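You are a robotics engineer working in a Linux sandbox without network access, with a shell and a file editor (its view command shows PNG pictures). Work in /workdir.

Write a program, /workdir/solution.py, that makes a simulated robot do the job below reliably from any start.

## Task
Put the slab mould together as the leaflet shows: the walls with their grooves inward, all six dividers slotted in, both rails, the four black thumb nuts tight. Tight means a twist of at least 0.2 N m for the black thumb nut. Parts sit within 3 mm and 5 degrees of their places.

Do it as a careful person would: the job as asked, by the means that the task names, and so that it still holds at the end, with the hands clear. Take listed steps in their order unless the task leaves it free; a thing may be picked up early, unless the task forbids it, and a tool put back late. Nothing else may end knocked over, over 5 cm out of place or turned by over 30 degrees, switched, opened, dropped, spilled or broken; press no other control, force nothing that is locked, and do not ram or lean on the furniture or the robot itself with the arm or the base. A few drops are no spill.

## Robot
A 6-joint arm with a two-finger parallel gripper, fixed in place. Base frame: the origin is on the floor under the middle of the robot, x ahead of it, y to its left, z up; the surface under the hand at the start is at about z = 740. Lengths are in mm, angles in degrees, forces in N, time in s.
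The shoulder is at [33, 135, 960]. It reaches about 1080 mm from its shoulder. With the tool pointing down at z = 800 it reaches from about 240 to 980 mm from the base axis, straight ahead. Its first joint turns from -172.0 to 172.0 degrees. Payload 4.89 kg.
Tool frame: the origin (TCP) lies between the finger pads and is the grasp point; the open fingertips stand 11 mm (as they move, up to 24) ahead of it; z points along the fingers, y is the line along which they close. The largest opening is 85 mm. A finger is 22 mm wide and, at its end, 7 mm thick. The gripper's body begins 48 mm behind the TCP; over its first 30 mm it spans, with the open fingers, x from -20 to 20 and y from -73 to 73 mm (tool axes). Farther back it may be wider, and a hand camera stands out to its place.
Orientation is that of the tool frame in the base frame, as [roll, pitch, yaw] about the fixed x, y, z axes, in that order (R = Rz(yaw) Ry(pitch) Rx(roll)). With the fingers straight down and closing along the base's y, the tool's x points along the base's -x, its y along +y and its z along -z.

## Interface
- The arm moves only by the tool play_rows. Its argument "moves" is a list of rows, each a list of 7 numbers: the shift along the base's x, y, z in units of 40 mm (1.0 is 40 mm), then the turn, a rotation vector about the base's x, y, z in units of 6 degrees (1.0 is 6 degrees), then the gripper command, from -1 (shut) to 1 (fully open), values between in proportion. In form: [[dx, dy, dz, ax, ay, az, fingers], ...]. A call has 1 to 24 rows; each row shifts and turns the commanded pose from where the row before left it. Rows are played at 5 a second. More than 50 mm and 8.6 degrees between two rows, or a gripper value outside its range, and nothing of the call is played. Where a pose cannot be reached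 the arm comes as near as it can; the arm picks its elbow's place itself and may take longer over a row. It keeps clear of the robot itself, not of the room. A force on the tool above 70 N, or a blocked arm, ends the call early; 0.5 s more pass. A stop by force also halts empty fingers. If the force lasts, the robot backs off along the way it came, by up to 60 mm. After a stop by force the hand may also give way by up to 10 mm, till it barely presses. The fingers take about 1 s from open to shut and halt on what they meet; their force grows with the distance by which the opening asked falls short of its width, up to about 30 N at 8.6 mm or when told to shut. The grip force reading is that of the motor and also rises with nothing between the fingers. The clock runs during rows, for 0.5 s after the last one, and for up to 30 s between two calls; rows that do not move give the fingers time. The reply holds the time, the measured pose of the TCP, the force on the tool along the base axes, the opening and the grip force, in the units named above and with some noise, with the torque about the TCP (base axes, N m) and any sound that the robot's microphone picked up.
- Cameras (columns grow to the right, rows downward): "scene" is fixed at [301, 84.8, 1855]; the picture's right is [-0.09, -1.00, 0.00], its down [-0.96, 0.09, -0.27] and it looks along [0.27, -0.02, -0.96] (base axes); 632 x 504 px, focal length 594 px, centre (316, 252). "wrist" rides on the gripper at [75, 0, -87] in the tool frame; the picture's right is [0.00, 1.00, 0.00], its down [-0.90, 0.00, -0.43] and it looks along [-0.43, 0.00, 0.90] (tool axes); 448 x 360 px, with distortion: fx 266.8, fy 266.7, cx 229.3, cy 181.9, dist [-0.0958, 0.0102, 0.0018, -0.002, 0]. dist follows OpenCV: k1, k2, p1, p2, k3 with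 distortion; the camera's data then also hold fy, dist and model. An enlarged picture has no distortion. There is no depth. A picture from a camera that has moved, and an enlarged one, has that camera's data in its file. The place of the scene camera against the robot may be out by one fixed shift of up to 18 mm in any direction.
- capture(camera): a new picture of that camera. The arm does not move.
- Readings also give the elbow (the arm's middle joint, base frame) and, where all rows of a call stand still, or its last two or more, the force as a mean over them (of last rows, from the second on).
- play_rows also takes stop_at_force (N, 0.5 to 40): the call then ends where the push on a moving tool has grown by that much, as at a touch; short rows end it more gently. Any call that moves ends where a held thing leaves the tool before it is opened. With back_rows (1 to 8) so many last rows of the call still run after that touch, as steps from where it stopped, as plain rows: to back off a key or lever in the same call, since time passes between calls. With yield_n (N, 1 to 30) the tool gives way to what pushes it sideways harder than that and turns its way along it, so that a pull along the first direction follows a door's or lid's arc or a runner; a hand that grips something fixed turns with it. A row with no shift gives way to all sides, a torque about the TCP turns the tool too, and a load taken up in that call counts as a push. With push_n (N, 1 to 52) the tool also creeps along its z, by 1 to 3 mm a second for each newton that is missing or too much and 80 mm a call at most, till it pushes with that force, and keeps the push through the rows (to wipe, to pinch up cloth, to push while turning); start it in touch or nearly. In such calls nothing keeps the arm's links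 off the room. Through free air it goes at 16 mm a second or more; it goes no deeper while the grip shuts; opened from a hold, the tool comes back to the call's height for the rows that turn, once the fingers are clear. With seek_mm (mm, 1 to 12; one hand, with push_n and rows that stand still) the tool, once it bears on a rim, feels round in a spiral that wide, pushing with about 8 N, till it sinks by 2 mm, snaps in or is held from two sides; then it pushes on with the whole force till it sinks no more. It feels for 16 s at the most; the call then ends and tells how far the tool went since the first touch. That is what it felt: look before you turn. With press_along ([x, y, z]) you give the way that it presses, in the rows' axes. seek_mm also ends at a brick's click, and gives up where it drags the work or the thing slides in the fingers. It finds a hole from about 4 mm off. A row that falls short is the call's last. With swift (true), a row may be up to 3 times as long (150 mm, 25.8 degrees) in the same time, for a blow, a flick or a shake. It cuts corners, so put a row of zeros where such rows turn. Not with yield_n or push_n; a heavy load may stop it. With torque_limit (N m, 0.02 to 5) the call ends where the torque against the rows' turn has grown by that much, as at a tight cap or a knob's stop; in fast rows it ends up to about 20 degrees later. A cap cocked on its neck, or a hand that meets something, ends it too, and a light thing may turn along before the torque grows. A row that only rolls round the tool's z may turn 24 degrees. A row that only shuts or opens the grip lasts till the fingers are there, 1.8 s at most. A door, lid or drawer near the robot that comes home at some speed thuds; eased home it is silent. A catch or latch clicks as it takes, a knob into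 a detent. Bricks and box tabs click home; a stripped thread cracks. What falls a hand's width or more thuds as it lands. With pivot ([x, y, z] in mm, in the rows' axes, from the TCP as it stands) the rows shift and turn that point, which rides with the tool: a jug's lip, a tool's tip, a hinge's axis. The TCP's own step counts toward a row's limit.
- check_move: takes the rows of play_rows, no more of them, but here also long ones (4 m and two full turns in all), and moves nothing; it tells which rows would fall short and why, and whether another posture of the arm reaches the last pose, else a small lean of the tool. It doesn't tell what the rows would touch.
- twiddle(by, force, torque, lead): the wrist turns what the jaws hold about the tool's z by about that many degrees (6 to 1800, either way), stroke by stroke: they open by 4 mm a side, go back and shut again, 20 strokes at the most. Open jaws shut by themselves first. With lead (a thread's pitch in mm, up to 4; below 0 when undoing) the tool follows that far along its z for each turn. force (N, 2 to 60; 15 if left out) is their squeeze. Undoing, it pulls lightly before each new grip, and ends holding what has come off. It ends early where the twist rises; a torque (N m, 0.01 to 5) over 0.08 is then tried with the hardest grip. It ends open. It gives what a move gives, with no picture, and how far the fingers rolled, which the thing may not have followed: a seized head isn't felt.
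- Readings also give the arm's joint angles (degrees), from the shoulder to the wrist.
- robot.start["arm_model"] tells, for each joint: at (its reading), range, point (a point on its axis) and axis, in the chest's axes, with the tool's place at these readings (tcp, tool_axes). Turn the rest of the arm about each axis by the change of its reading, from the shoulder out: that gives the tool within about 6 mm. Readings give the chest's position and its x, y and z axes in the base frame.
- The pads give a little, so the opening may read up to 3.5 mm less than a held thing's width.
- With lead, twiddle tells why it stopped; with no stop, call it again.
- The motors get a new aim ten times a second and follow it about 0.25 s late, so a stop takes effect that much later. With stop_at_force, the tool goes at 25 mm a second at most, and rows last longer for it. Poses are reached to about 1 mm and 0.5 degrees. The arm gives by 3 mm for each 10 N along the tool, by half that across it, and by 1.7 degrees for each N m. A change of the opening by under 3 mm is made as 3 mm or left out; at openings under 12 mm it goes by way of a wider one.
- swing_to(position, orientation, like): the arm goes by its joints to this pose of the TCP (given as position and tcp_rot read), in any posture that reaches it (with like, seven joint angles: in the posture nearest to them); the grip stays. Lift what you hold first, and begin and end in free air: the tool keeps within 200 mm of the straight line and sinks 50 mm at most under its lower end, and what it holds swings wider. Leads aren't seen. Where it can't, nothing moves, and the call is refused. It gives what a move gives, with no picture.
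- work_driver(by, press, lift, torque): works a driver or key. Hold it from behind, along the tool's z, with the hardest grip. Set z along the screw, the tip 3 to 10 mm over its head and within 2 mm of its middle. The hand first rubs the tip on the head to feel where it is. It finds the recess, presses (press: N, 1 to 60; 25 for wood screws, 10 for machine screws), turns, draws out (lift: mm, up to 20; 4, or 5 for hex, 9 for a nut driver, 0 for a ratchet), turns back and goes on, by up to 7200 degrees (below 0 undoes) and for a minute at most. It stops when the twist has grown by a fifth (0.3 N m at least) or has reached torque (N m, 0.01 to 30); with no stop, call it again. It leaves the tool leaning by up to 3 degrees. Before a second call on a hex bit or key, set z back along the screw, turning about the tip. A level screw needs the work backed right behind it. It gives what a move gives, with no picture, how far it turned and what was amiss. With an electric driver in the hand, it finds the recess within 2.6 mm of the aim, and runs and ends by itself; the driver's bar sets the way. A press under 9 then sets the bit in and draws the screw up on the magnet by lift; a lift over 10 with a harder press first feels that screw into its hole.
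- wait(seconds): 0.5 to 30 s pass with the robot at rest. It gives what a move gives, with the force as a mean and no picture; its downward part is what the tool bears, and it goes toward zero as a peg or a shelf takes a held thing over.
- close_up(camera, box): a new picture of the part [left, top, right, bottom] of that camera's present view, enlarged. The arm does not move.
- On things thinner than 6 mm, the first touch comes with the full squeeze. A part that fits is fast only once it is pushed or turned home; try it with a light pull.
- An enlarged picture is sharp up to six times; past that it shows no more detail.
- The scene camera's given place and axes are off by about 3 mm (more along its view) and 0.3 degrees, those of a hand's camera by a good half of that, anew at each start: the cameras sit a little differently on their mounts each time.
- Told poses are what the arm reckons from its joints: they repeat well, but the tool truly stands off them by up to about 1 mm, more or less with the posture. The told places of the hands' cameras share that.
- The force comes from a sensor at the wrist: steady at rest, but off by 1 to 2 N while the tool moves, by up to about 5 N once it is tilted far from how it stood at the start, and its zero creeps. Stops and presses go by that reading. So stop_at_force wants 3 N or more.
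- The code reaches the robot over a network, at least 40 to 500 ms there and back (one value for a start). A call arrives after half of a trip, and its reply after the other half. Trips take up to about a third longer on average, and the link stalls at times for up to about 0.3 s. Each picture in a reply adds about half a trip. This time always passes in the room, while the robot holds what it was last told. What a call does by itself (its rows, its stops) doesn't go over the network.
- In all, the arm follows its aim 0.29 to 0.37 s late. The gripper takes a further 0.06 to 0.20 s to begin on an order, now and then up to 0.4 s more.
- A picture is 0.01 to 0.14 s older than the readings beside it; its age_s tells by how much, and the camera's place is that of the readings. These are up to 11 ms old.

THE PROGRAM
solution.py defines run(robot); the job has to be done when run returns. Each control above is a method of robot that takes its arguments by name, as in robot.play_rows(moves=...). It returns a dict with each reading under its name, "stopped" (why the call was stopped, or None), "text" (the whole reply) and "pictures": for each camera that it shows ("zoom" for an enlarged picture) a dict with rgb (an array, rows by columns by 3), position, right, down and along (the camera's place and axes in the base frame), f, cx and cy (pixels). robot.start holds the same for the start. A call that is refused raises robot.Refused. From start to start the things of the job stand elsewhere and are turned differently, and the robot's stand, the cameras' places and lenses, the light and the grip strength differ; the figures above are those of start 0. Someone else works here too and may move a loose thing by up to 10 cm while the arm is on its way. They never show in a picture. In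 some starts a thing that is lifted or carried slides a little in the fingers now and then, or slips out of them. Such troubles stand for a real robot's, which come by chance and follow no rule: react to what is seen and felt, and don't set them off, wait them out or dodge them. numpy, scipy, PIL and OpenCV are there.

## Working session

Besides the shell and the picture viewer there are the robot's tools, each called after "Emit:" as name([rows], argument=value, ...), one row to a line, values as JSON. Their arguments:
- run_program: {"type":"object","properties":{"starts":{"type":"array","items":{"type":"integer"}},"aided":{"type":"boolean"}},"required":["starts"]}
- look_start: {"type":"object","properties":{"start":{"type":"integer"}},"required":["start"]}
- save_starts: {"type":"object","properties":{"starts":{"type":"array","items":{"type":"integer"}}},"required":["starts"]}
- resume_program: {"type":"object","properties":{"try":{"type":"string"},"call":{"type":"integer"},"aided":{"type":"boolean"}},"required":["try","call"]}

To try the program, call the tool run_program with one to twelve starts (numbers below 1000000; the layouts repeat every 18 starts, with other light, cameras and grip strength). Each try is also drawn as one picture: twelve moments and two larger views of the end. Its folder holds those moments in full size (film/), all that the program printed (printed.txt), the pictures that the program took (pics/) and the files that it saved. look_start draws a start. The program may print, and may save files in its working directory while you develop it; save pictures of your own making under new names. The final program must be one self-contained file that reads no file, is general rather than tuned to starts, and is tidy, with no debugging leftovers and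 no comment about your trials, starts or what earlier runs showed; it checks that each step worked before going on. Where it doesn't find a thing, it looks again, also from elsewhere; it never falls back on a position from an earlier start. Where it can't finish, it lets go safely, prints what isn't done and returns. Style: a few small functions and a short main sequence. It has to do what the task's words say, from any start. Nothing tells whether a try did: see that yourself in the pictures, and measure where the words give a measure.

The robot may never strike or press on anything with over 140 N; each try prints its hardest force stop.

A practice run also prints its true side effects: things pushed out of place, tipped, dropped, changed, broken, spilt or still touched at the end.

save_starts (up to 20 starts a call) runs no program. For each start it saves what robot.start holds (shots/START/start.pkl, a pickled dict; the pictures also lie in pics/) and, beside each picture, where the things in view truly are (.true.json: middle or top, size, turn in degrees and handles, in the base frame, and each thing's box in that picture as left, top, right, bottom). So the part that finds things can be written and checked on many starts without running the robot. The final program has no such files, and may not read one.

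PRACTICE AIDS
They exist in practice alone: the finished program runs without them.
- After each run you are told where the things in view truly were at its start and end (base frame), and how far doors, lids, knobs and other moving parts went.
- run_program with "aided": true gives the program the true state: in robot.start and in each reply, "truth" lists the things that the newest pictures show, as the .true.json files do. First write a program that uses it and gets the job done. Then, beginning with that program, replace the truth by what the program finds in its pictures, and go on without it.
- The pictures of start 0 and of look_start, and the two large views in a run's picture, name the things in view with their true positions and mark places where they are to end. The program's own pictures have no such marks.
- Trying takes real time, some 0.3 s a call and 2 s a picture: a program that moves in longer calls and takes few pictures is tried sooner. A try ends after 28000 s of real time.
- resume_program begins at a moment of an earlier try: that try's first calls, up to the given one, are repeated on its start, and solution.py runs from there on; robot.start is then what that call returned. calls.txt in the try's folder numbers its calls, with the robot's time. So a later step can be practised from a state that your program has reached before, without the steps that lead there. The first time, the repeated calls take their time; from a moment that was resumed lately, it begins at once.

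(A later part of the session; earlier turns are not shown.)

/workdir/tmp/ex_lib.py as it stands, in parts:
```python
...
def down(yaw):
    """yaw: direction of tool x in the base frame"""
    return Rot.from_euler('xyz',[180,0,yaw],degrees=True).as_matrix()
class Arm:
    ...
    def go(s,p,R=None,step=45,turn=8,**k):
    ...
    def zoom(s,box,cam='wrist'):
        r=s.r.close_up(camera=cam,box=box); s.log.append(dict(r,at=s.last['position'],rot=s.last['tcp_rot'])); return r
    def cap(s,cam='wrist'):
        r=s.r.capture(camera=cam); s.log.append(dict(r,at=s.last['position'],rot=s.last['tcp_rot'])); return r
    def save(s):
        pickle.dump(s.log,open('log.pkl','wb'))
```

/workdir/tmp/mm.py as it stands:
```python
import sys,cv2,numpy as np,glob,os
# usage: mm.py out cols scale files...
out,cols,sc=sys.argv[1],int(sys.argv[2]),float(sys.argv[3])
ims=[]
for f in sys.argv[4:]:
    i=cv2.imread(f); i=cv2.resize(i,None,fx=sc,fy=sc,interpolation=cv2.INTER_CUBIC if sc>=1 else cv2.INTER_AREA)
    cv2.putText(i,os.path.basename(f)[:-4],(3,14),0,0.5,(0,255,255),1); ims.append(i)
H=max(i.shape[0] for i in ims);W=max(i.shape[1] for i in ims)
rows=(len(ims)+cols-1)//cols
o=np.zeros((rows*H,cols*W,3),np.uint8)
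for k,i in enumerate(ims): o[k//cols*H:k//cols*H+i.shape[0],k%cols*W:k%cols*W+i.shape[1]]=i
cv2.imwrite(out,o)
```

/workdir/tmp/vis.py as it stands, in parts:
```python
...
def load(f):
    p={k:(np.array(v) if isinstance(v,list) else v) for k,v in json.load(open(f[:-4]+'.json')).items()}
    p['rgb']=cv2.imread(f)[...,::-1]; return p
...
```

View /workdir/tmp/a.png

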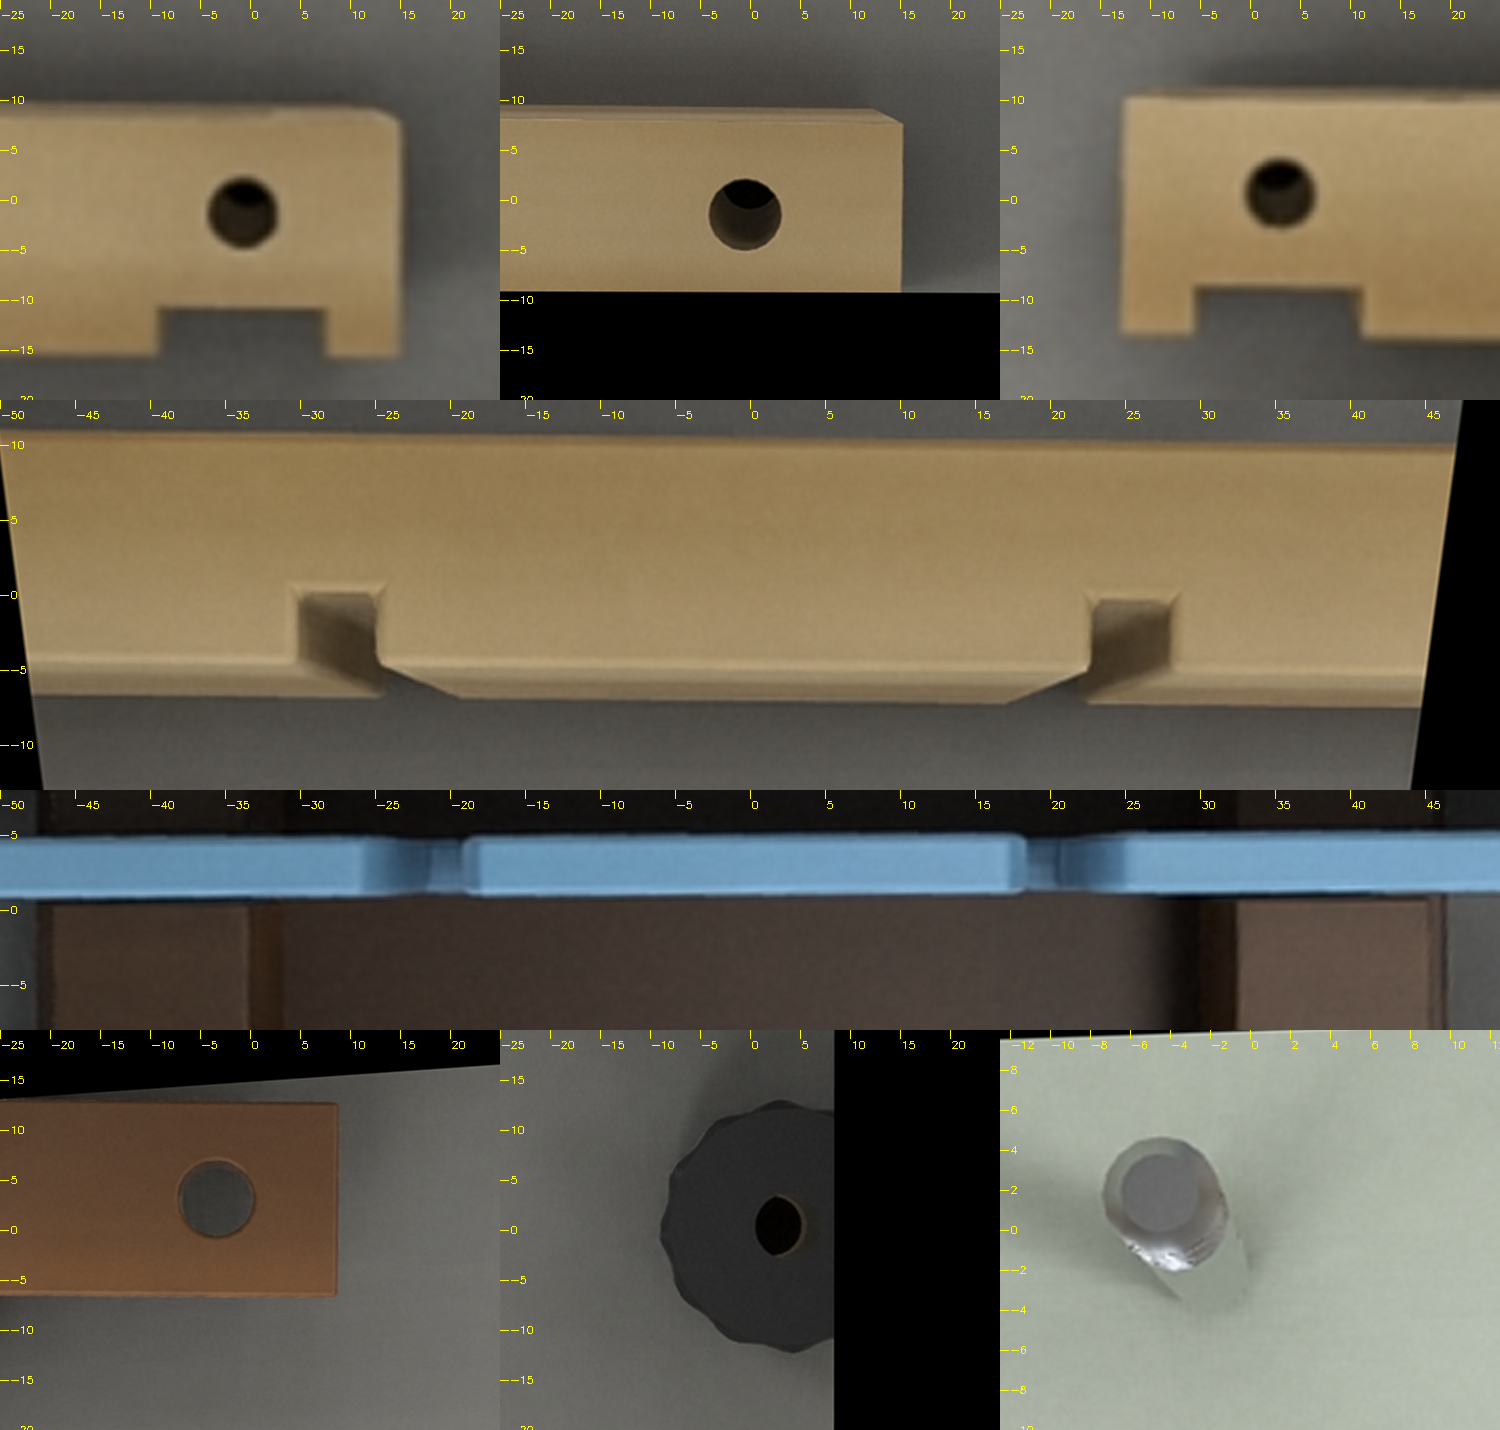

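```bash
cd /workdir && cat tmp/ex_lib.py > solution.py; cat >> solution.py <<'E'
CAMP=np.array([75,0,-87.])
def run(robot):
    a=Arm(robot)
    def show(tag,r,p,R):
        Rm=Rot.from_euler('xyz',r['tcp_rot'],degrees=True).as_matrix()
        print(tag,r['clock'],np.round(np.array(r['position'])-p,2),np.round(Rot.from_matrix(Rm@R.T).as_rotvec(degrees=True),2),r['force'],r['torque'])
    def cam(tag):
        q=robot.close_up(camera='wrist',box=[200,150,300,230])['pictures']['zoom']
        print('   ',tag,q['position'],q['right'],q['down'])
    for p,y in (([500,-226,900],180),([650,-100,880],100)):
        p=np.array(p,float); R=down(y)
        show('arr',a.go(p,R),p,R); cam(0)
        for i in range(3):
            show('wait',robot.wait(seconds=0.5),p,R); cam(i)
        for i in range(8):
            show('x+0.2*%d'%(i+1),a.go(p+[0.2*(i+1),0,0]),p,R); cam(i)
        for i in range(6):
            show('back',a.go(p+[1.6-0.3*(i+1),0,0]),p,R)
        for i in range(6):
            show('yaw+0.1*%d'%(i+1),a.go(p,down(y+0.1*(i+1))),p,R); cam(i)
        for i in range(4):
            show('down',a.go(p-[0,0,5*(i+1)],R),p,R); cam(i)
E
```

```text
(no output)
```

Emit:
run_program(starts=[4])

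```text
start 4: the program ran to its end; ended at 80 s after 100 calls; force stops 0; side effects: none; picture: runs/006_start4/film.png
truly, at the start (base frame, mm): slab mould base middle [578.0, -226.0, 784.0], turned -92.0 degrees; long wall middle [345.0, -136.0, 762.0], turned 62.0 degrees; end wall middle [435.0, -542.0, 762.0], turned -122.0 degrees; long divider middle [661.0, -527.0, 769.0], turned -91.0 degrees; clamp rail middle [587.0, 142.0, 756.0], turned -94.0 degrees; long wall middle [391.0, 137.0, 762.0], turned 170.0 degrees; end wall middle [851.0, -522.0, 762.0], turned 138.0 degrees; long divider middle [695.0, -528.0, 769.0], turned -91.0 degrees; clamp rail middle [641.0, 138.0, 756.0], turned -94.0 degrees; cross divider middle [525.0, -526.0, 769.0], turned -91.0 degrees; cross divider middle [559.0, -526.0, 769.0], turned -91.0 degrees; cross divider middle [593.0, -527.0, 769.0], turned -91.0 degrees; cross divider middle [627.0, -527.0, 769.0], turned -91.0 degrees; black thumb nut middle [732.0, 139.0, 748.0], turned -111.0 degrees; black thumb nut middle [820.0, 63.0, 748.0], turned -93.0 degrees; black thumb nut middle [608.0, 1.0, 748.0], turned -11.0 degrees
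truly, at the end (base frame, mm): slab mould base middle [578.0, -226.0, 784.0], turned -92.0 degrees; long wall middle [345.0, -136.0, 762.0], turned 62.0 degrees; end wall middle [435.0, -542.0, 762.0], turned -122.0 degrees; long divider middle [661.0, -527.0, 769.0], turned -91.0 degrees; clamp rail middle [587.0, 142.0, 756.0], turned -94.0 degrees; long wall middle [391.0, 137.0, 762.0], turned 170.0 degrees; end wall middle [851.0, -522.0, 762.0], turned 138.0 degrees; long divider middle [695.0, -528.0, 769.0], turned -91.0 degrees; clamp rail middle [641.0, 138.0, 756.0], turned -94.0 degrees; cross divider middle [525.0, -526.0, 769.0], turned -91.0 degrees; cross divider middle [559.0, -526.0, 769.0], turned -91.0 degrees; cross divider middle [593.0, -527.0, 769.0], turned -91.0 degrees; cross divider middle [627.0, -527.0, 769.0], turned -91.0 degrees; black thumb nut middle [732.0, 139.0, 748.0], turned -111.0 degrees; black thumb nut middle [820.0, 63.0, 748.0], turned -93.0 degrees; black thumb nut middle [608.0, 1.0, 748.0], turned -11.0 degrees
-0.01]
    6 [640.  -25.4 968.1] [ 9.848e-01  1.734e-01 -7.000e-04] [ 0.1566 -0.888   0.4322]
x+0.2*8 59.1 [1.8 0.3 0.4] [-0.12  0.08 -0.  ] [-0.2, -0.1, 0.0] [0.01, -0.05, -0.02]
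    7 [640.  -25.4 968.2] [ 9.848e-01  1.734e-01 -6.000e-04] [ 0.1566 -0.888   0.4323]
back 60.5 [1.8 0.2 0.3] [-0.12  0.08 -0.  ] [-0.3, -0.1, -0.1] [0.01, -0.05, -0.01]
back 61.6 [0.9 0.3 0.4] [-0.12  0.08 -0.  ] [-0.1, -0.2, -0.2] [0.03, -0.02, 0.0]
back 62.7 [0.9 0.3 0.3] [-0.12  0.08 -0.  ] [-0.2, -0.2, -0.2] [0.03, -0.04, -0.01]
back 63.8 [0.9 0.3 0.3] [-0.12  0.08 -0.  ] [-0.3, -0.4, -0.4] [0.04, -0.05, -0.01]
back 65.0 [0.9 0.3 0.3] [-0.12  0.08 -0.  ] [-0.1, -0.2, -0.2] [0.02, -0.02, -0.01]
back 66.0 [0.  0.1 0.5] [-0.12  0.08 -0.  ] [0.0, 0.0, -0.1] [0.01, 0.01, -0.01]
yaw+0.1*1 67.1 [0.  0.1 0.4] [-0.13  0.18 -0.  ] [0.0, -0.1, -0.1] [0.02, 0.01, -0.01]
    0 [637.8 -25.5 968.2] [ 9.848e-01  1.735e-01 -6.000e-04] [ 0.1567 -0.8881  0.4321]
yaw+0.1*2 68.5 [0.  0.1 0.5] [-0.12  0.08 -0.  ] [0.2, -0.3, -0.2] [0.04, 0.03, -0.02]
    1 [637.8 -25.5 968.2] [ 9.849e-01  1.734e-01 -6.000e-04] [ 0.1566 -0.8881  0.4321]
yaw+0.1*3 69.9 [0.  0.1 0.5] [-0.12  0.08 -0.  ] [0.1, -0.1, -0.2] [0.02, 0.01, -0.01]
    2 [637.8 -25.5 968.2] [ 9.848e-01  1.735e-01 -6.000e-04] [ 0.1567 -0.8881  0.4322]
yaw+0.1*4 71.3 [0.  0.1 0.5] [-0.12  0.08  0.5 ] [0.0, -0.2, -0.3] [0.01, 0.0, 0.01]
    3 [637.1 -25.7 967.8] [ 9.833e-01  1.824e-01 -7.000e-04] [ 0.1647 -0.8866  0.4324]
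yaw+0.1*5 72.8 [0.  0.1 0.5] [-0.12  0.08  0.5 ] [0.2, -0.3, -0.4] [0.04, 0.02, -0.01]
    4 [637.1 -25.7 967.8] [ 9.833e-01  1.823e-01 -7.000e-04] [ 0.1646 -0.8866  0.4324]
yaw+0.1*6 74.2 [0.  0.1 0.5] [-0.12  0.08  0.5 ] [-0.1, -0.4, -0.3] [0.04, -0.02, 0.0]
    5 [637.1 -25.7 967.8] [ 9.833e-01  1.823e-01 -7.000e-04] [ 0.1646 -0.8866  0.4324]
down 75.7 [-0.2  0.2 -4.9] [-0.13  0.18 -0.  ] [-0.2, -0.4, -0.4] [0.07, -0.04, 0.01]
    0 [637.8 -25.6 962.8] [ 9.849e-01  1.733e-01 -7.000e-04] [ 0.1567 -0.8881  0.4321]
down 77.1 [ 0.   0.2 -9.6] [-0.13  0.18 -0.  ] [-0.2, 0.0, -0.3] [-0.01, -0.03, 0.01]
    1 [637.7 -25.6 958. ] [ 9.849e-01  1.737e-01 -9.000e-04] [ 0.157  -0.8879  0.4324]
down 78.5 [ -0.1   0.3 -14.8] [-0.13  0.18 -0.  ] [0.1, -0.2, -0.1] [0.04, 0.0, 0.0]
    2 [638.1 -25.8 952.6] [ 9.848e-01  1.736e-01 -9.000e-04] [ 0.1569 -0.8878  0.4325]
down 80.0 [  0.    0.  -20.2] [-0.13  0.18 -0.  ] [-0.2, 0.0, 0.1] [0.02, -0.05, 0.02]
    3 [638.  -25.7 947.5] [ 9.848e-01  1.735e-01 -5.000e-04] [ 0.1567 -0.888   0.4323]
```

```bash
cd /workdir && cat $(ls -d runs/*/ | tail -1)printed.txt
```

```text
arr 2.7 [-0.1  0.5  0.1] [-0.   0.1  0. ] [-0.1, 0.2, -0.1] [-0.03, -0.04, 0.0]
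    0 [ 425.8 -225.1  987.6] [0.0015 1.     0.0012] [ 0.9017 -0.0018  0.4325]
wait 4.3 [-0.2  0.6  0. ] [-0.  0.  0.] [0.0, 0.1, -0.2] [-0.03, -0.02, 0.01]
    0 [ 425.7 -225.3  987.7] [0.0013 1.     0.0011] [ 0.9016 -0.0017  0.4326]
wait 6.0 [-0.2  0.6  0. ] [-0.  0.  0.] [-0.2, 0.0, -0.2] [0.0, -0.05, 0.0]
    1 [ 425.7 -225.3  987.7] [0.0013 1.     0.0011] [ 0.9016 -0.0017  0.4326]
wait 7.5 [-0.2  0.6  0. ] [-0.  0.  0.] [-0.1, 0.1, -0.1] [-0.02, -0.02, 0.0]
    2 [ 425.7 -225.3  987.7] [0.0013 1.     0.0011] [ 0.9016 -0.0017  0.4326]
x+0.2*1 9.0 [-0.2  0.6  0. ] [-0.  0.  0.] [-0.1, -0.1, -0.2] [0.01, -0.03, 0.0]
    0 [ 425.7 -225.3  987.7] [0.0013 1.     0.0011] [ 0.9016 -0.0017  0.4326]
x+0.2*2 10.4 [ 1.   0.5 -0.2] [-0.  0.  0.] [-0.3, 0.2, -0.1] [-0.02, -0.06, 0.01]
    1 [ 426.6 -225.3  987.7] [0.001 1.    0.001] [ 0.9017 -0.0013  0.4323]
x+0.2*3 11.9 [ 1.   0.5 -0.1] [-0.  0.  0.] [-0.2, 0.0, -0.1] [0.01, -0.04, 0.01]
    2 [ 426.6 -225.3  987.8] [1.e-03 1.e+00 9.e-04] [ 0.9017 -0.0013  0.4324]
x+0.2*4 13.3 [ 1.   0.5 -0.1] [-0.  0.  0.] [-0.3, 0.0, -0.1] [0.01, -0.06, 0.01]
    3 [ 426.6 -225.3  987.8] [1.e-03 1.e+00 9.e-04] [ 0.9017 -0.0013  0.4324]
x+0.2*5 14.8 [ 1.   0.5 -0.1] [-0.  0.  0.] [-0.3, 0.0, -0.1] [0.01, -0.06, 0.01]
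    4 [ 426.6 -225.3  987.8] [1.e-03 1.e+00 9.e-04] [ 0.9017 -0.0013  0.4324]
x+0.2*6 16.2 [ 1.   0.5 -0.1] [-0.  0.  0.] [-0.3, -0.1, -0.1] [0.03, -0.06, 0.01]
    5 [ 426.6 -225.3  987.8] [1.e-03 1.e+00 9.e-04] [ 0.9017 -0.0013  0.4324]
x+0.2*7 17.6 [ 1.8  0.8 -0.2] [-0.  0.  0.] [-0.2, 0.0, -0.4] [0.02, -0.05, 0.01]
    6 [ 427.6 -225.1  987.6] [0.001 1.    0.001] [ 0.9019 -0.0014  0.432 ]
x+0.2*8 19.0 [ 1.8  0.8 -0.1] [-0.  0.  0.] [-0.5, -0.1, -0.4] [0.04, -0.08, 0.01]
    7 [ 427.6 -225.1  987.7] [1.e-03 1.e+00 9.e-04] [ 0.9018 -0.0014  0.4321]
back 20.4 [ 1.8  0.8 -0.1] [-0.  0.  0.] [-0.2, -0.1, -0.2] [0.03, -0.05, 0.02]
back 21.5 [0.8 0.5 0.1] [-0.  0.  0.] [-0.2, -0.1, 0.0] [0.01, -0.04, -0.01]
back 22.5 [0.8 0.5 0.1] [-0.  0.  0.] [-0.2, -0.2, -0.1] [0.03, -0.04, 0.0]
back 23.7 [0.8 0.5 0.1] [-0.  0.  0.] [-0.2, -0.1, 0.1] [0.01, -0.04, 0.0]
back 24.8 [0.8 0.5 0.1] [-0.  0.  0.] [-0.1, 0.0, 0.2] [0.0, -0.02, -0.01]
back 25.8 [-0.2  0.7  0.3] [-0.  0.  0.] [-0.1, 0.0, -0.1] [-0.01, -0.02, -0.01]
yaw+0.1*1 26.9 [-0.2  0.8  0.3] [-0.  0.  0.] [0.0, 0.0, -0.1] [0.0, -0.01, -0.01]
    0 [ 425.7 -225.1  987.5] [1.2e-03 1.0e+00 6.0e-04] [ 0.9018 -0.0014  0.4322]
yaw+0.1*2 28.3 [-0.2  0.8  0.3] [-0.  0.  0.] [-0.1, -0.1, -0.4] [0.02, -0.03, 0.0]
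    1 [ 425.7 -225.1  987.5] [1.2e-03 1.0e+00 6.0e-04] [ 0.9018 -0.0014  0.4322]
yaw+0.1*3 29.7 [-0.2  0.8  0.3] [-0.  0.  0.] [-0.2, 0.0, -0.3] [0.0, -0.04, 0.0]
    2 [ 425.7 -225.1  987.5] [1.2e-03 1.0e+00 6.0e-04] [ 0.9018 -0.0014  0.4322]
yaw+0.1*4 31.2 [-0.2  0.8  0.3] [0.  0.  0.5] [-0.1, 0.0, -0.2] [0.0, -0.03, 0.0]
    3 [ 425.7 -225.7  987.8] [-7.6e-03  1.0e+00  8.0e-04] [0.9018 0.0066 0.4323]
yaw+0.1*5 32.6 [-0.2  0.8  0.3] [0.  0.  0.5] [-0.4, 0.0, -0.2] [0.0, -0.06, 0.0]
    4 [ 425.7 -225.7  987.7] [-7.5e-03  1.0e+00  8.0e-04] [0.9018 0.0065 0.4323]
yaw+0.1*6 34.0 [-0.2  0.8  0.3] [0.  0.  0.5] [-0.1, 0.1, -0.2] [-0.01, -0.03, 0.01]
    5 [ 425.7 -225.7  987.7] [-7.5e-03  1.0e+00  8.0e-04] [0.9018 0.0065 0.4323]
down 35.5 [-0.1  0.6 -5.2] [-0.   0.  -0.1] [-0.3, -0.1, 0.1] [0.0, -0.05, 0.0]
    0 [ 425.8 -225.1  982.3] [1.e-03 1.e+00 9.e-04] [ 0.9016 -0.0013  0.4327]
down 36.9 [ 0.2  0.7 -9.9] [-0.  0.  0.] [-0.2, 0.0, -0.2] [0.0, -0.04, 0.02]
    1 [ 426.  -225.3  977.5] [0.001 1.    0.001] [ 0.9017 -0.0013  0.4323]
down 38.3 [  0.    0.7 -14.8] [-0.  0.  0.] [-0.7, 0.4, 0.0] [-0.05, -0.09, 0.0]
    2 [ 425.7 -225.2  973.1] [0.0014 1.     0.0011] [ 0.9019 -0.0018  0.4322]
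down 39.8 [ -0.2   0.8 -19.8] [-0.  0.  0.] [0.2, -0.4, -0.1] [0.06, 0.01, 0.01]
    3 [ 425.9 -225.3  968. ] [0.0012 1.     0.0011] [ 0.9018 -0.0015  0.4322]
arr 43.0 [0.  0.5 0.4] [-0.25  0.26 -0.1 ] [-0.4, -0.2, 0.1] [0.03, -0.06, 0.0]
    0 [637.9 -25.4 967.7] [ 0.985   0.1727 -0.0013] [ 0.1564 -0.8882  0.4322]
wait 44.6 [-0.1  0.3  0.4] [-0.12  0.08 -0.  ] [-0.4, -0.3, 0.1] [0.04, -0.06, -0.01]
    0 [637.8 -25.5 967.8] [ 9.848e-01  1.735e-01 -9.000e-04] [ 0.1569 -0.8881  0.432 ]
wait 46.2 [-0.1  0.3  0.4] [-0.12  0.08 -0.  ] [-0.3, -0.1, 0.0] [0.02, -0.05, -0.01]
    1 [637.8 -25.5 967.8] [ 9.848e-01  1.735e-01 -9.000e-04] [ 0.1569 -0.8881  0.432 ]
wait 47.8 [-0.1  0.3  0.4] [-0.12  0.08 -0.  ] [-0.4, -0.1, 0.2] [0.03, -0.07, -0.01]
    2 [637.8 -25.5 967.8] [ 9.848e-01  1.735e-01 -9.000e-04] [ 0.1569 -0.8881  0.4321]
x+0.2*1 49.1 [-0.1  0.3  0.4] [-0.12  0.08 -0.  ] [-0.4, -0.1, 0.1] [0.03, -0.07, -0.01]
    0 [637.8 -25.5 967.8] [ 9.848e-01  1.735e-01 -9.000e-04] [ 0.1569 -0.8881  0.4321]
x+0.2*2 50.6 [0.8 0.2 0.5] [-0.13  0.18 -0.  ] [-0.4, -0.3, -0.3] [0.06, -0.08, 0.0]
    1 [638.9 -25.5 967.7] [ 9.848e-01  1.737e-01 -6.000e-04] [ 0.1569 -0.8879  0.4323]
x+0.2*3 52.0 [0.8 0.2 0.6] [-0.12  0.08 -0.  ] [-0.4, -0.2, -0.2] [0.04, -0.08, 0.0]
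    2 [638.9 -25.5 967.8] [ 9.849e-01  1.737e-01 -5.000e-04] [ 0.1568 -0.8879  0.4323]
x+0.2*4 53.4 [0.8 0.2 0.5] [-0.12  0.08 -0.  ] [-0.6, -0.1, 0.1] [0.03, -0.11, -0.01]
    3 [638.9 -25.5 967.8] [ 9.848e-01  1.737e-01 -5.000e-04] [ 0.1569 -0.8879  0.4323]
x+0.2*5 54.9 [0.8 0.2 0.5] [-0.12  0.08 -0.  ] [-0.4, -0.3, -0.1] [0.05, -0.08, -0.01]
    4 [638.9 -25.5 967.8] [ 9.849e-01  1.736e-01 -5.000e-04] [ 0.1568 -0.8879  0.4323]
x+0.2*6 56.3 [0.8 0.2 0.6] [-0.12  0.08 -0.  ] [-0.3, -0.1, -0.2] [0.03, -0.07, -0.01]
    5 [638.9 -25.5 967.8] [ 9.848e-01  1.737e-01 -5.000e-04] [ 0.1569 -0.8879  0.4323]
x+0.2*7 57.7 [1.7 0.3 0.3] [-0.13  0.18 -0.  ] [-0.4, -0.2, 0.0] [0.03, -0.07, -0.01]
    6 [640.  -25.4 968.1] [ 9.848e-01  1.734e-01 -7.000e-04] [ 0.1566 -0.888   0.4322]
x+0.2*8 59.1 [1.8 0.3 0.4] [-0.12  0.08 -0.  ] [-0.2, -0.1, 0.0] [0.01, -0.05, -0.02]
    7 [640.  -25.4 968.2] [ 9.848e-01  1.734e-01 -6.000e-04] [ 0.1566 -0.888   0.4323]
back 60.5 [1.8 0.2 0.3] [-0.12  0.08 -0.  ] [-0.3, -0.1, -0.1] [0.01, -0.05, -0.01]
back 61.6 [0.9 0.3 0.4] [-0.12  0.08 -0.  ] [-0.1, -0.2, -0.2] [0.03, -0.02, 0.0]
back 62.7 [0.9 0.3 0.3] [-0.12  0.08 -0.  ] [-0.2, -0.2, -0.2] [0.03, -0.04, -0.01]
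back 63.8 [0.9 0.3 0.3] [-0.12  0.08 -0.  ] [-0.3, -0.4, -0.4] [0.04, -0.05, -0.01]
back 65.0 [0.9 0.3 0.3] [-0.12  0.08 -0.  ] [-0.1, -0.2, -0.2] [0.02, -0.02, -0.01]
back 66.0 [0.  0.1 0.5] [-0.12  0.08 -0.  ] [0.0, 0.0, -0.1] [0.01, 0.01, -0.01]
yaw+0.1*1 67.1 [0.  0.1 0.4] [-0.13  0.18 -0.  ] [0.0, -0.1, -0.1] [0.02, 0.01, -0.01]
    0 [637.8 -25.5 968.2] [ 9.848e-01  1.735e-01 -6.000e-04] [ 0.1567 -0.8881  0.4321]
yaw+0.1*2 68.5 [0.  0.1 0.5] [-0.12  0.08 -0.  ] [0.2, -0.3, -0.2] [0.04, 0.03, -0.02]
    1 [637.8 -25.5 968.2] [ 9.849e-01  1.734e-01 -6.000e-04] [ 0.1566 -0.8881  0.4321]
yaw+0.1*3 69.9 [0.  0.1 0.5] [-0.12  0.08 -0.  ] [0.1, -0.1, -0.2] [0.02, 0.01, -0.01]
    2 [637.8 -25.5 968.2] [ 9.848e-01  1.735e-01 -6.000e-04] [ 0.1567 -0.8881  0.4322]
yaw+0.1*4 71.3 [0.  0.1 0.5] [-0.12  0.08  0.5 ] [0.0, -0.2, -0.3] [0.01, 0.0, 0.01]
    3 [637.1 -25.7 967.8] [ 9.833e-01  1.824e-01 -7.000e-04] [ 0.1647 -0.8866  0.4324]
yaw+0.1*5 72.8 [0.  0.1 0.5] [-0.12  0.08  0.5 ] [0.2, -0.3, -0.4] [0.04, 0.02, -0.01]
    4 [637.1 -25.7 967.8] [ 9.833e-01  1.823e-01 -7.000e-04] [ 0.1646 -0.8866  0.4324]
yaw+0.1*6 74.2 [0.  0.1 0.5] [-0.12  0.08  0.5 ] [-0.1, -0.4, -0.3] [0.04, -0.02, 0.0]
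    5 [637.1 -25.7 967.8] [ 9.833e-01  1.823e-01 -7.000e-04] [ 0.1646 -0.8866  0.4324]
down 75.7 [-0.2  0.2 -4.9] [-0.13  0.18 -0.  ] [-0.2, -0.4, -0.4] [0.07, -0.04, 0.01]
    0 [637.8 -25.6 962.8] [ 9.849e-01  1.733e-01 -7.000e-04] [ 0.1567 -0.8881  0.4321]
down 77.1 [ 0.   0.2 -9.6] [-0.13  0.18 -0.  ] [-0.2, 0.0, -0.3] [-0.01, -0.03, 0.01]
    1 [637.7 -25.6 958. ] [ 9.849e-01  1.737e-01 -9.000e-04] [ 0.157  -0.8879  0.4324]
down 78.5 [ -0.1   0.3 -14.8] [-0.13  0.18 -0.  ] [0.1, -0.2, -0.1] [0.04, 0.0, 0.0]
    2 [638.1 -25.8 952.6] [ 9.848e-01  1.736e-01 -9.000e-04] [ 0.1569 -0.8878  0.4325]
down 80.0 [  0.    0.  -20.2] [-0.13  0.18 -0.  ] [-0.2, 0.0, 0.1] [0.02, -0.05, 0.02]
    3 [638.  -25.7 947.5] [ 9.848e-01  1.735e-01 -5.000e-04] [ 0.1567 -0.888   0.4323]
```

```bash
cd /workdir && cat tmp/ex_lib.py > solution.py; cat >> solution.py <<'E'
def pj(p,X):
    d=np.array(X)-p['position']; z=d@p['along']; return d@p['right']/z*p['f']+p['cx'], d@p['down']/z*p['f']+p['cy']
def run(robot):
    a=Arm(robot); S=robot.start['pictures']['scene']
    def side():
        u,v=pj(S,a.p+[0,0,70]); a.zoom([u-100,v-80,u+100,v+80],'scene')
    a.go([450,-100,900],down(160)); side()
    a.go([450,-100,900],down(250)); side()
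    a.grip=-1+2*40/85; a.go(a.p); side(); a.cap()
    a.grip=-1+2*16/85; a.go(a.p); side(); a.cap()
    a.grip=-1; a.go(a.p); side(); a.cap()
    a.grip=1
    # look toward the back
    for p,yaw,tilt in (([500,0,1100],180,45),([500,-300,1100],180,45),([450,-300,950],215,50),([500,250,1000],150,50),([500,0,1100],230,40)):
        R=down(yaw); R=Rot.from_rotvec(-np.radians(tilt)*R[:,1]).as_matrix()@R
        a.go(p,R); robot.wait(seconds=0.5); a.zoom([0,0,448,360]); print(a.last['position'],a.last['tcp_rot'],a.last['joint angles'])
    a.go([200,-450,1050],down(140)); a.cap('scene')
    a.save()
E
```

```text
(no output)
```

Emit:
run_program(starts=[12], aided=true)

```text
start 12: the program ran to its end; ended at 33 s after 30 calls; force stops 0; side effects: none; picture: runs/007_start12/film.png
truly, at the start (base frame, mm): slab mould base middle [620.0, -82.0, 784.0], turned -6.0 degrees; long wall middle [470.0, 286.0, 762.0], turned -107.0 degrees; end wall middle [772.0, -374.0, 762.0], turned -70.0 degrees; long divider middle [652.0, -350.0, 769.0], turned -73.0 degrees; clamp rail middle [716.0, 250.0, 756.0], turned -90.0 degrees; long wall middle [600.0, 213.0, 762.0], turned -86.0 degrees; end wall middle [886.0, -382.0, 762.0], turned 71.0 degrees; long divider middle [685.0, -340.0, 769.0], turned -73.0 degrees; clamp rail middle [770.0, 250.0, 756.0], turned -90.0 degrees; cross divider middle [522.0, -389.0, 769.0], turned -73.0 degrees; cross divider middle [555.0, -380.0, 769.0], turned -73.0 degrees; cross divider middle [587.0, -370.0, 769.0], turned -73.0 degrees; cross divider middle [620.0, -360.0, 769.0], turned -73.0 degrees; black thumb nut middle [724.0, 85.0, 748.0], turned 26.0 degrees; black thumb nut middle [793.0, 424.0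, 748.0], turned 72.0 degrees; black thumb nut middle [673.0, 411.0, 748.0], turned -6.0 degrees
truly, at the end (base frame, mm): slab mould base middle [620.0, -82.0, 784.0], turned -6.0 degrees; long wall middle [470.0, 286.0, 762.0], turned -107.0 degrees; end wall middle [772.0, -374.0, 762.0], turned -70.0 degrees; long divider middle [652.0, -350.0, 769.0], turned -73.0 degrees; clamp rail middle [716.0, 250.0, 756.0], turned -90.0 degrees; long wall middle [600.0, 213.0, 762.0], turned -86.0 degrees; end wall middle [886.0, -382.0, 762.0], turned 71.0 degrees; long divider middle [685.0, -340.0, 769.0], turned -73.0 degrees; clamp rail middle [770.0, 250.0, 756.0], turned -90.0 degrees; cross divider middle [522.0, -389.0, 769.0], turned -73.0 degrees; cross divider middle [555.0, -380.0, 769.0], turned -73.0 degrees; cross divider middle [587.0, -370.0, 769.0], turned -73.0 degrees; cross divider middle [620.0, -360.0, 769.0], turned -73.0 degrees; black thumb nut middle [724.0, 85.0, 748.0], turned 26.0 degrees; black thumb nut middle [793.0, 424.0, 748.0], turned 72.0 degrees; black thumb nut middle [673.0, 411.0, 748.0], turned -6.0 degrees
[498.8, 0.3, 1100.4] [-180.0, 44.9, -179.9] [-30.1, -30.8, 0.0, 138.4, 148.3, 69.2, -22.4]
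[498.8, -299.9, 1100.2] [179.9, 44.9, -179.8] [-67.7, -10.8, 0.0, 121.8, 131.5, 49.1, -60.3]
[449.0, -299.8, 950.3] [-179.8, 50.3, -144.8] [-76.4, 6.3, 0.0, 120.9, 103.7, 44.2, -121.6]
[498.2, 250.1, 999.5] [-179.5, 49.9, 150.4] [33.3, 7.0, 0.0, 127.2, 162.1, 133.2, 51.9]
[498.7, 0.4, 1099.9] [-179.7, 40.3, -129.9] [-41.4, -21.3, 0.0, 121.6, 99.4, 49.7, -91.7]
```

```bash
cd /workdir && R=$(ls -d runs/*/ | tail -1); python3 tmp/mm.py tmp/a.png 4 0.75 $(ls $R/pics/*.png | grep -v 000_ | head -8);  python3 tmp/mm.py tmp/b.png 3 1.3 $(ls $R/pics/*.png | grep -v 000_ | tail -n +9 | head -5)
```

```text
(no output)
```

View /workdir/tmp/a.png

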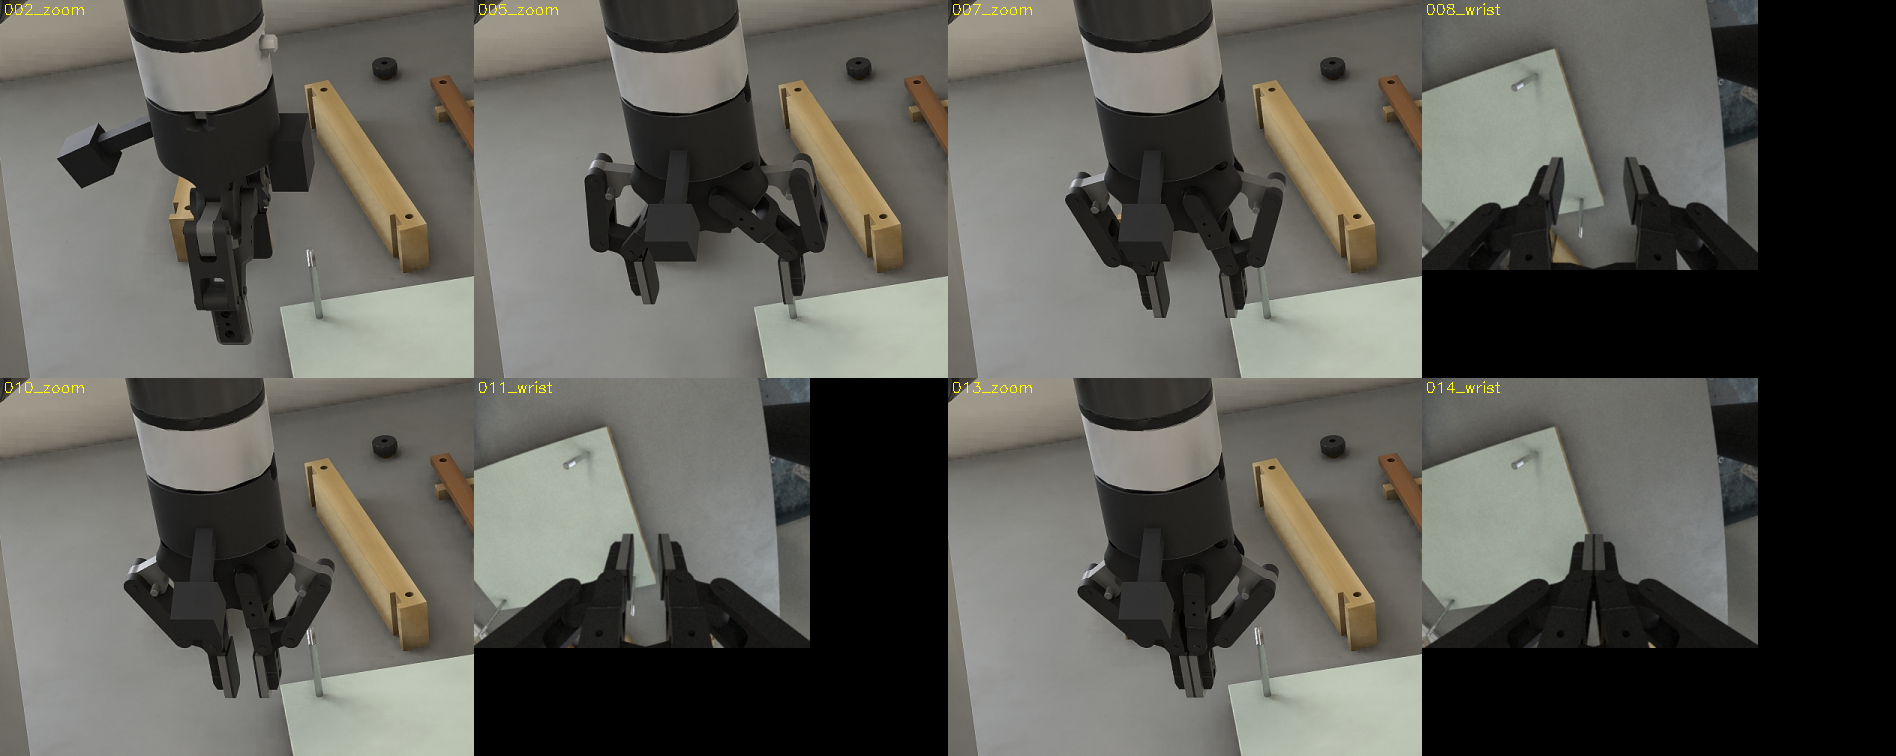

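View /workdir/tmp/b.png

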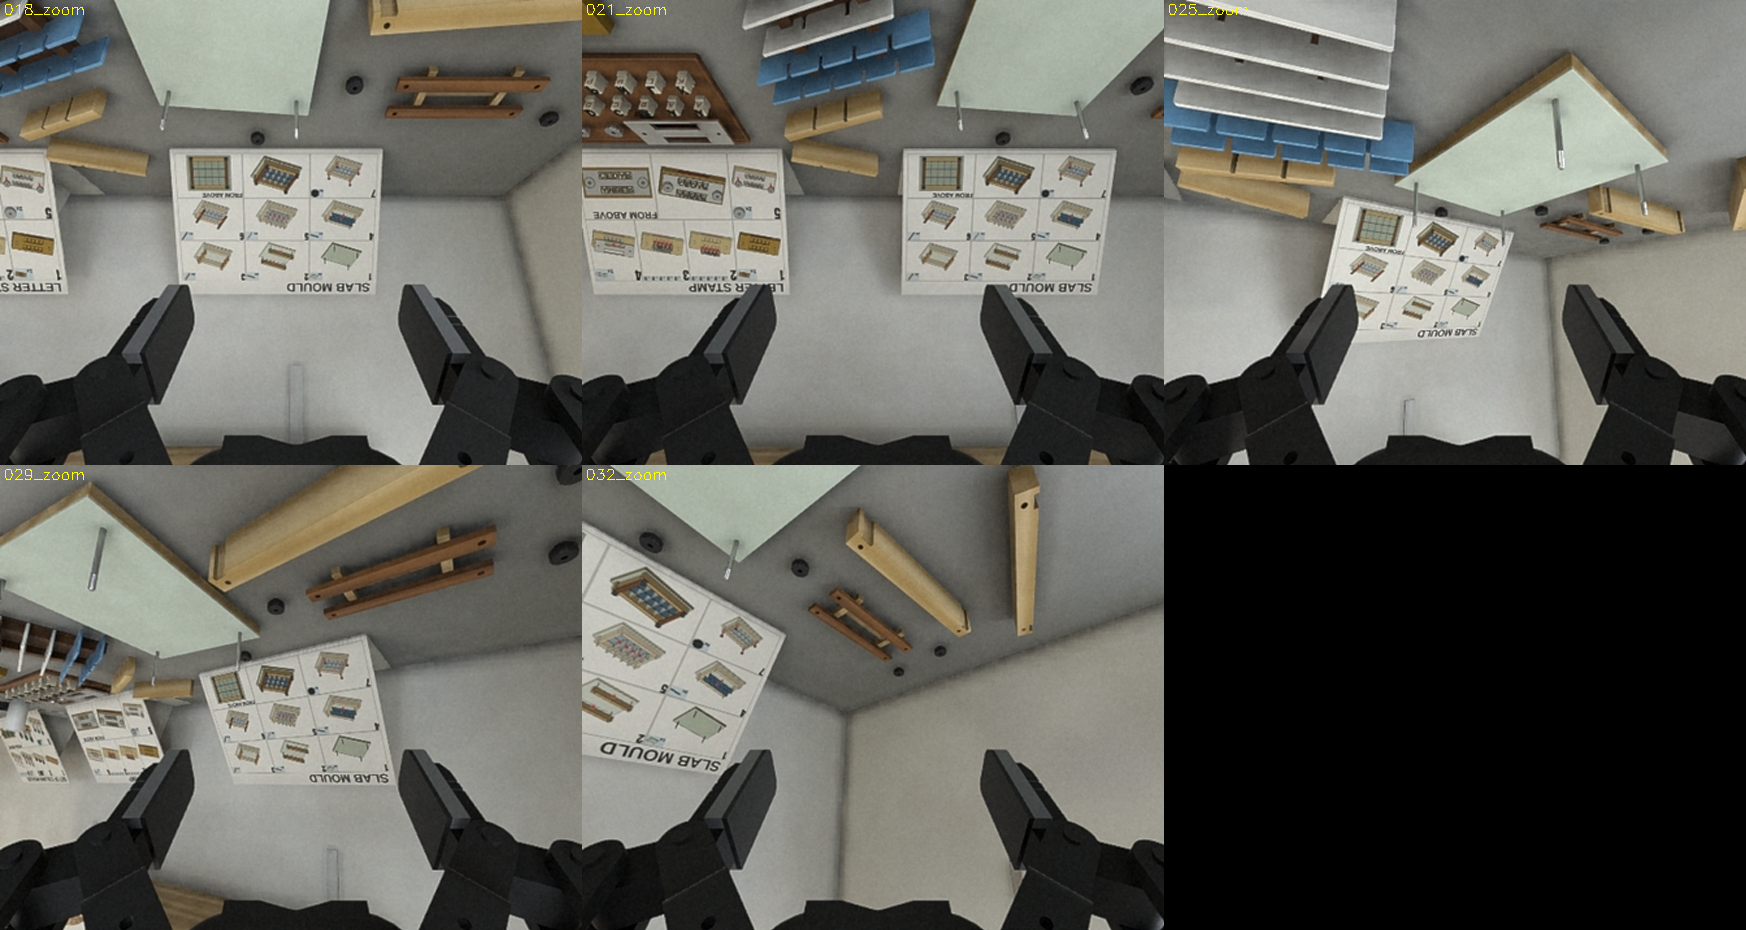

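```bash
cd /workdir && cat >> tmp/vis.py <<'E'
def ray(p,uv):
    d=p['along']+p['right']*(uv[0]-p['cx'])/p['f']+p['down']*(uv[1]-p['cy'])/p['f']; return d/np.linalg.norm(d)
def tri(obs):
    A=np.zeros((3,3));b=np.zeros(3)
    for p,uv in obs:
        d=ray(p,uv);M=np.eye(3)-np.outer(d,d);A+=M;b+=M@p['position']
    return np.linalg.solve(A,b)
def onz(p,uv,z):
    d=ray(p,uv); return p['position']+d*(z-p['position'][2])/d[2]
E
cat > tmp/o2.py <<'E'
import sys; sys.path.insert(0,'tmp')
from vis import *
np.set_printoptions(precision=0,suppress=True)
P='runs/007_start12/pics/'
a,b,c,d,e=[load(P+n+'_zoom.png') for n in('018','021','025','029','032')]
s=lambda x,y:(x/1.3,y/1.3)
for u,v in [((170,150),(321,150)),((383,150),(534,150)),((179,294),(320,294)),((375,294),(516,294)),((68,294),(208,294)),((297,364),(1021-582,364))]:
    print(tri([(a,s(*u)),(b,s(*v))]))
print('corner',onz(a,s(507,193),740),onz(e,s(846-582,712-465),740),onz(e,s(1163-582,600-465),740),onz(b,s(840-582,196),740))
print('stamp leaflet', onz(b,s(784-582,150),740),onz(b,s(812-582,192),740))
S=pickle.load(open('shots/4/start.pkl','rb'))['pictures']['scene']
for uv in [(232,179),(418,180),(62,103),(35,410)]: print(onz(S,uv,740))
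for z in (1200,1300,1400): print(onz(S,(182,30),z))
S=pickle.load(open('shots/17/start.pkl','rb'))['pictures']['scene']
for uv in [(1529-1264,648-504),(1654-1264,755-504),(1514-1264,535-504)]: print(onz(S,uv,740))
E
python3 tmp/o2.py
cat tmp/ex_lib.py > solution.py; cat >> solution.py <<'E'
def run(robot):
    a=Arm(robot)
    T=robot.start['truth']
    a.go([a.p[0],a.p[1],1080])
    q=np.array([130,-450,1080.]); a.go(q,down(110)); robot.wait(seconds=0.5); r=a.cap('scene'); T=r['truth']
    b=[t for t in T if t['name']=='slab mould base'][0]; c=np.array(b['centre'][:2])
    az=np.degrees(np.arctan2(c[1],c[0]-60))
    for dy in (-135,-90,-45,0,45,90,135):
        R=down(180+az+dy); a.go([c[0],c[1],1100],R); robot.wait(seconds=0.5); a.zoom([0,0,448,360])
    a.save()
E
```

```text
[ 893. -249.  742.]
[891. 174. 743.]
[1033. -247. 1005.]
[1030.  170. 1005.]
[1040. -488. 1004.]
[1077.    4. 1145.]
corner [1075.  544.  740.] [1087.  540.  740.] [307. 535. 740.] [1094. -397.  740.]
stamp leaflet [ 897. -487.  740.] [1073. -466.  740.]
[766.  -7. 740.]
[ 750. -432.  740.]
[975. 399. 740.]
[260. 394. 740.]
[ 834.   25. 1200.]
[ 761.    5. 1300.]
[ 687.  -16. 1400.]
[ 902. -316.  740.]
[ 611. -611.  740.]
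[1293. -247.  740.]
```

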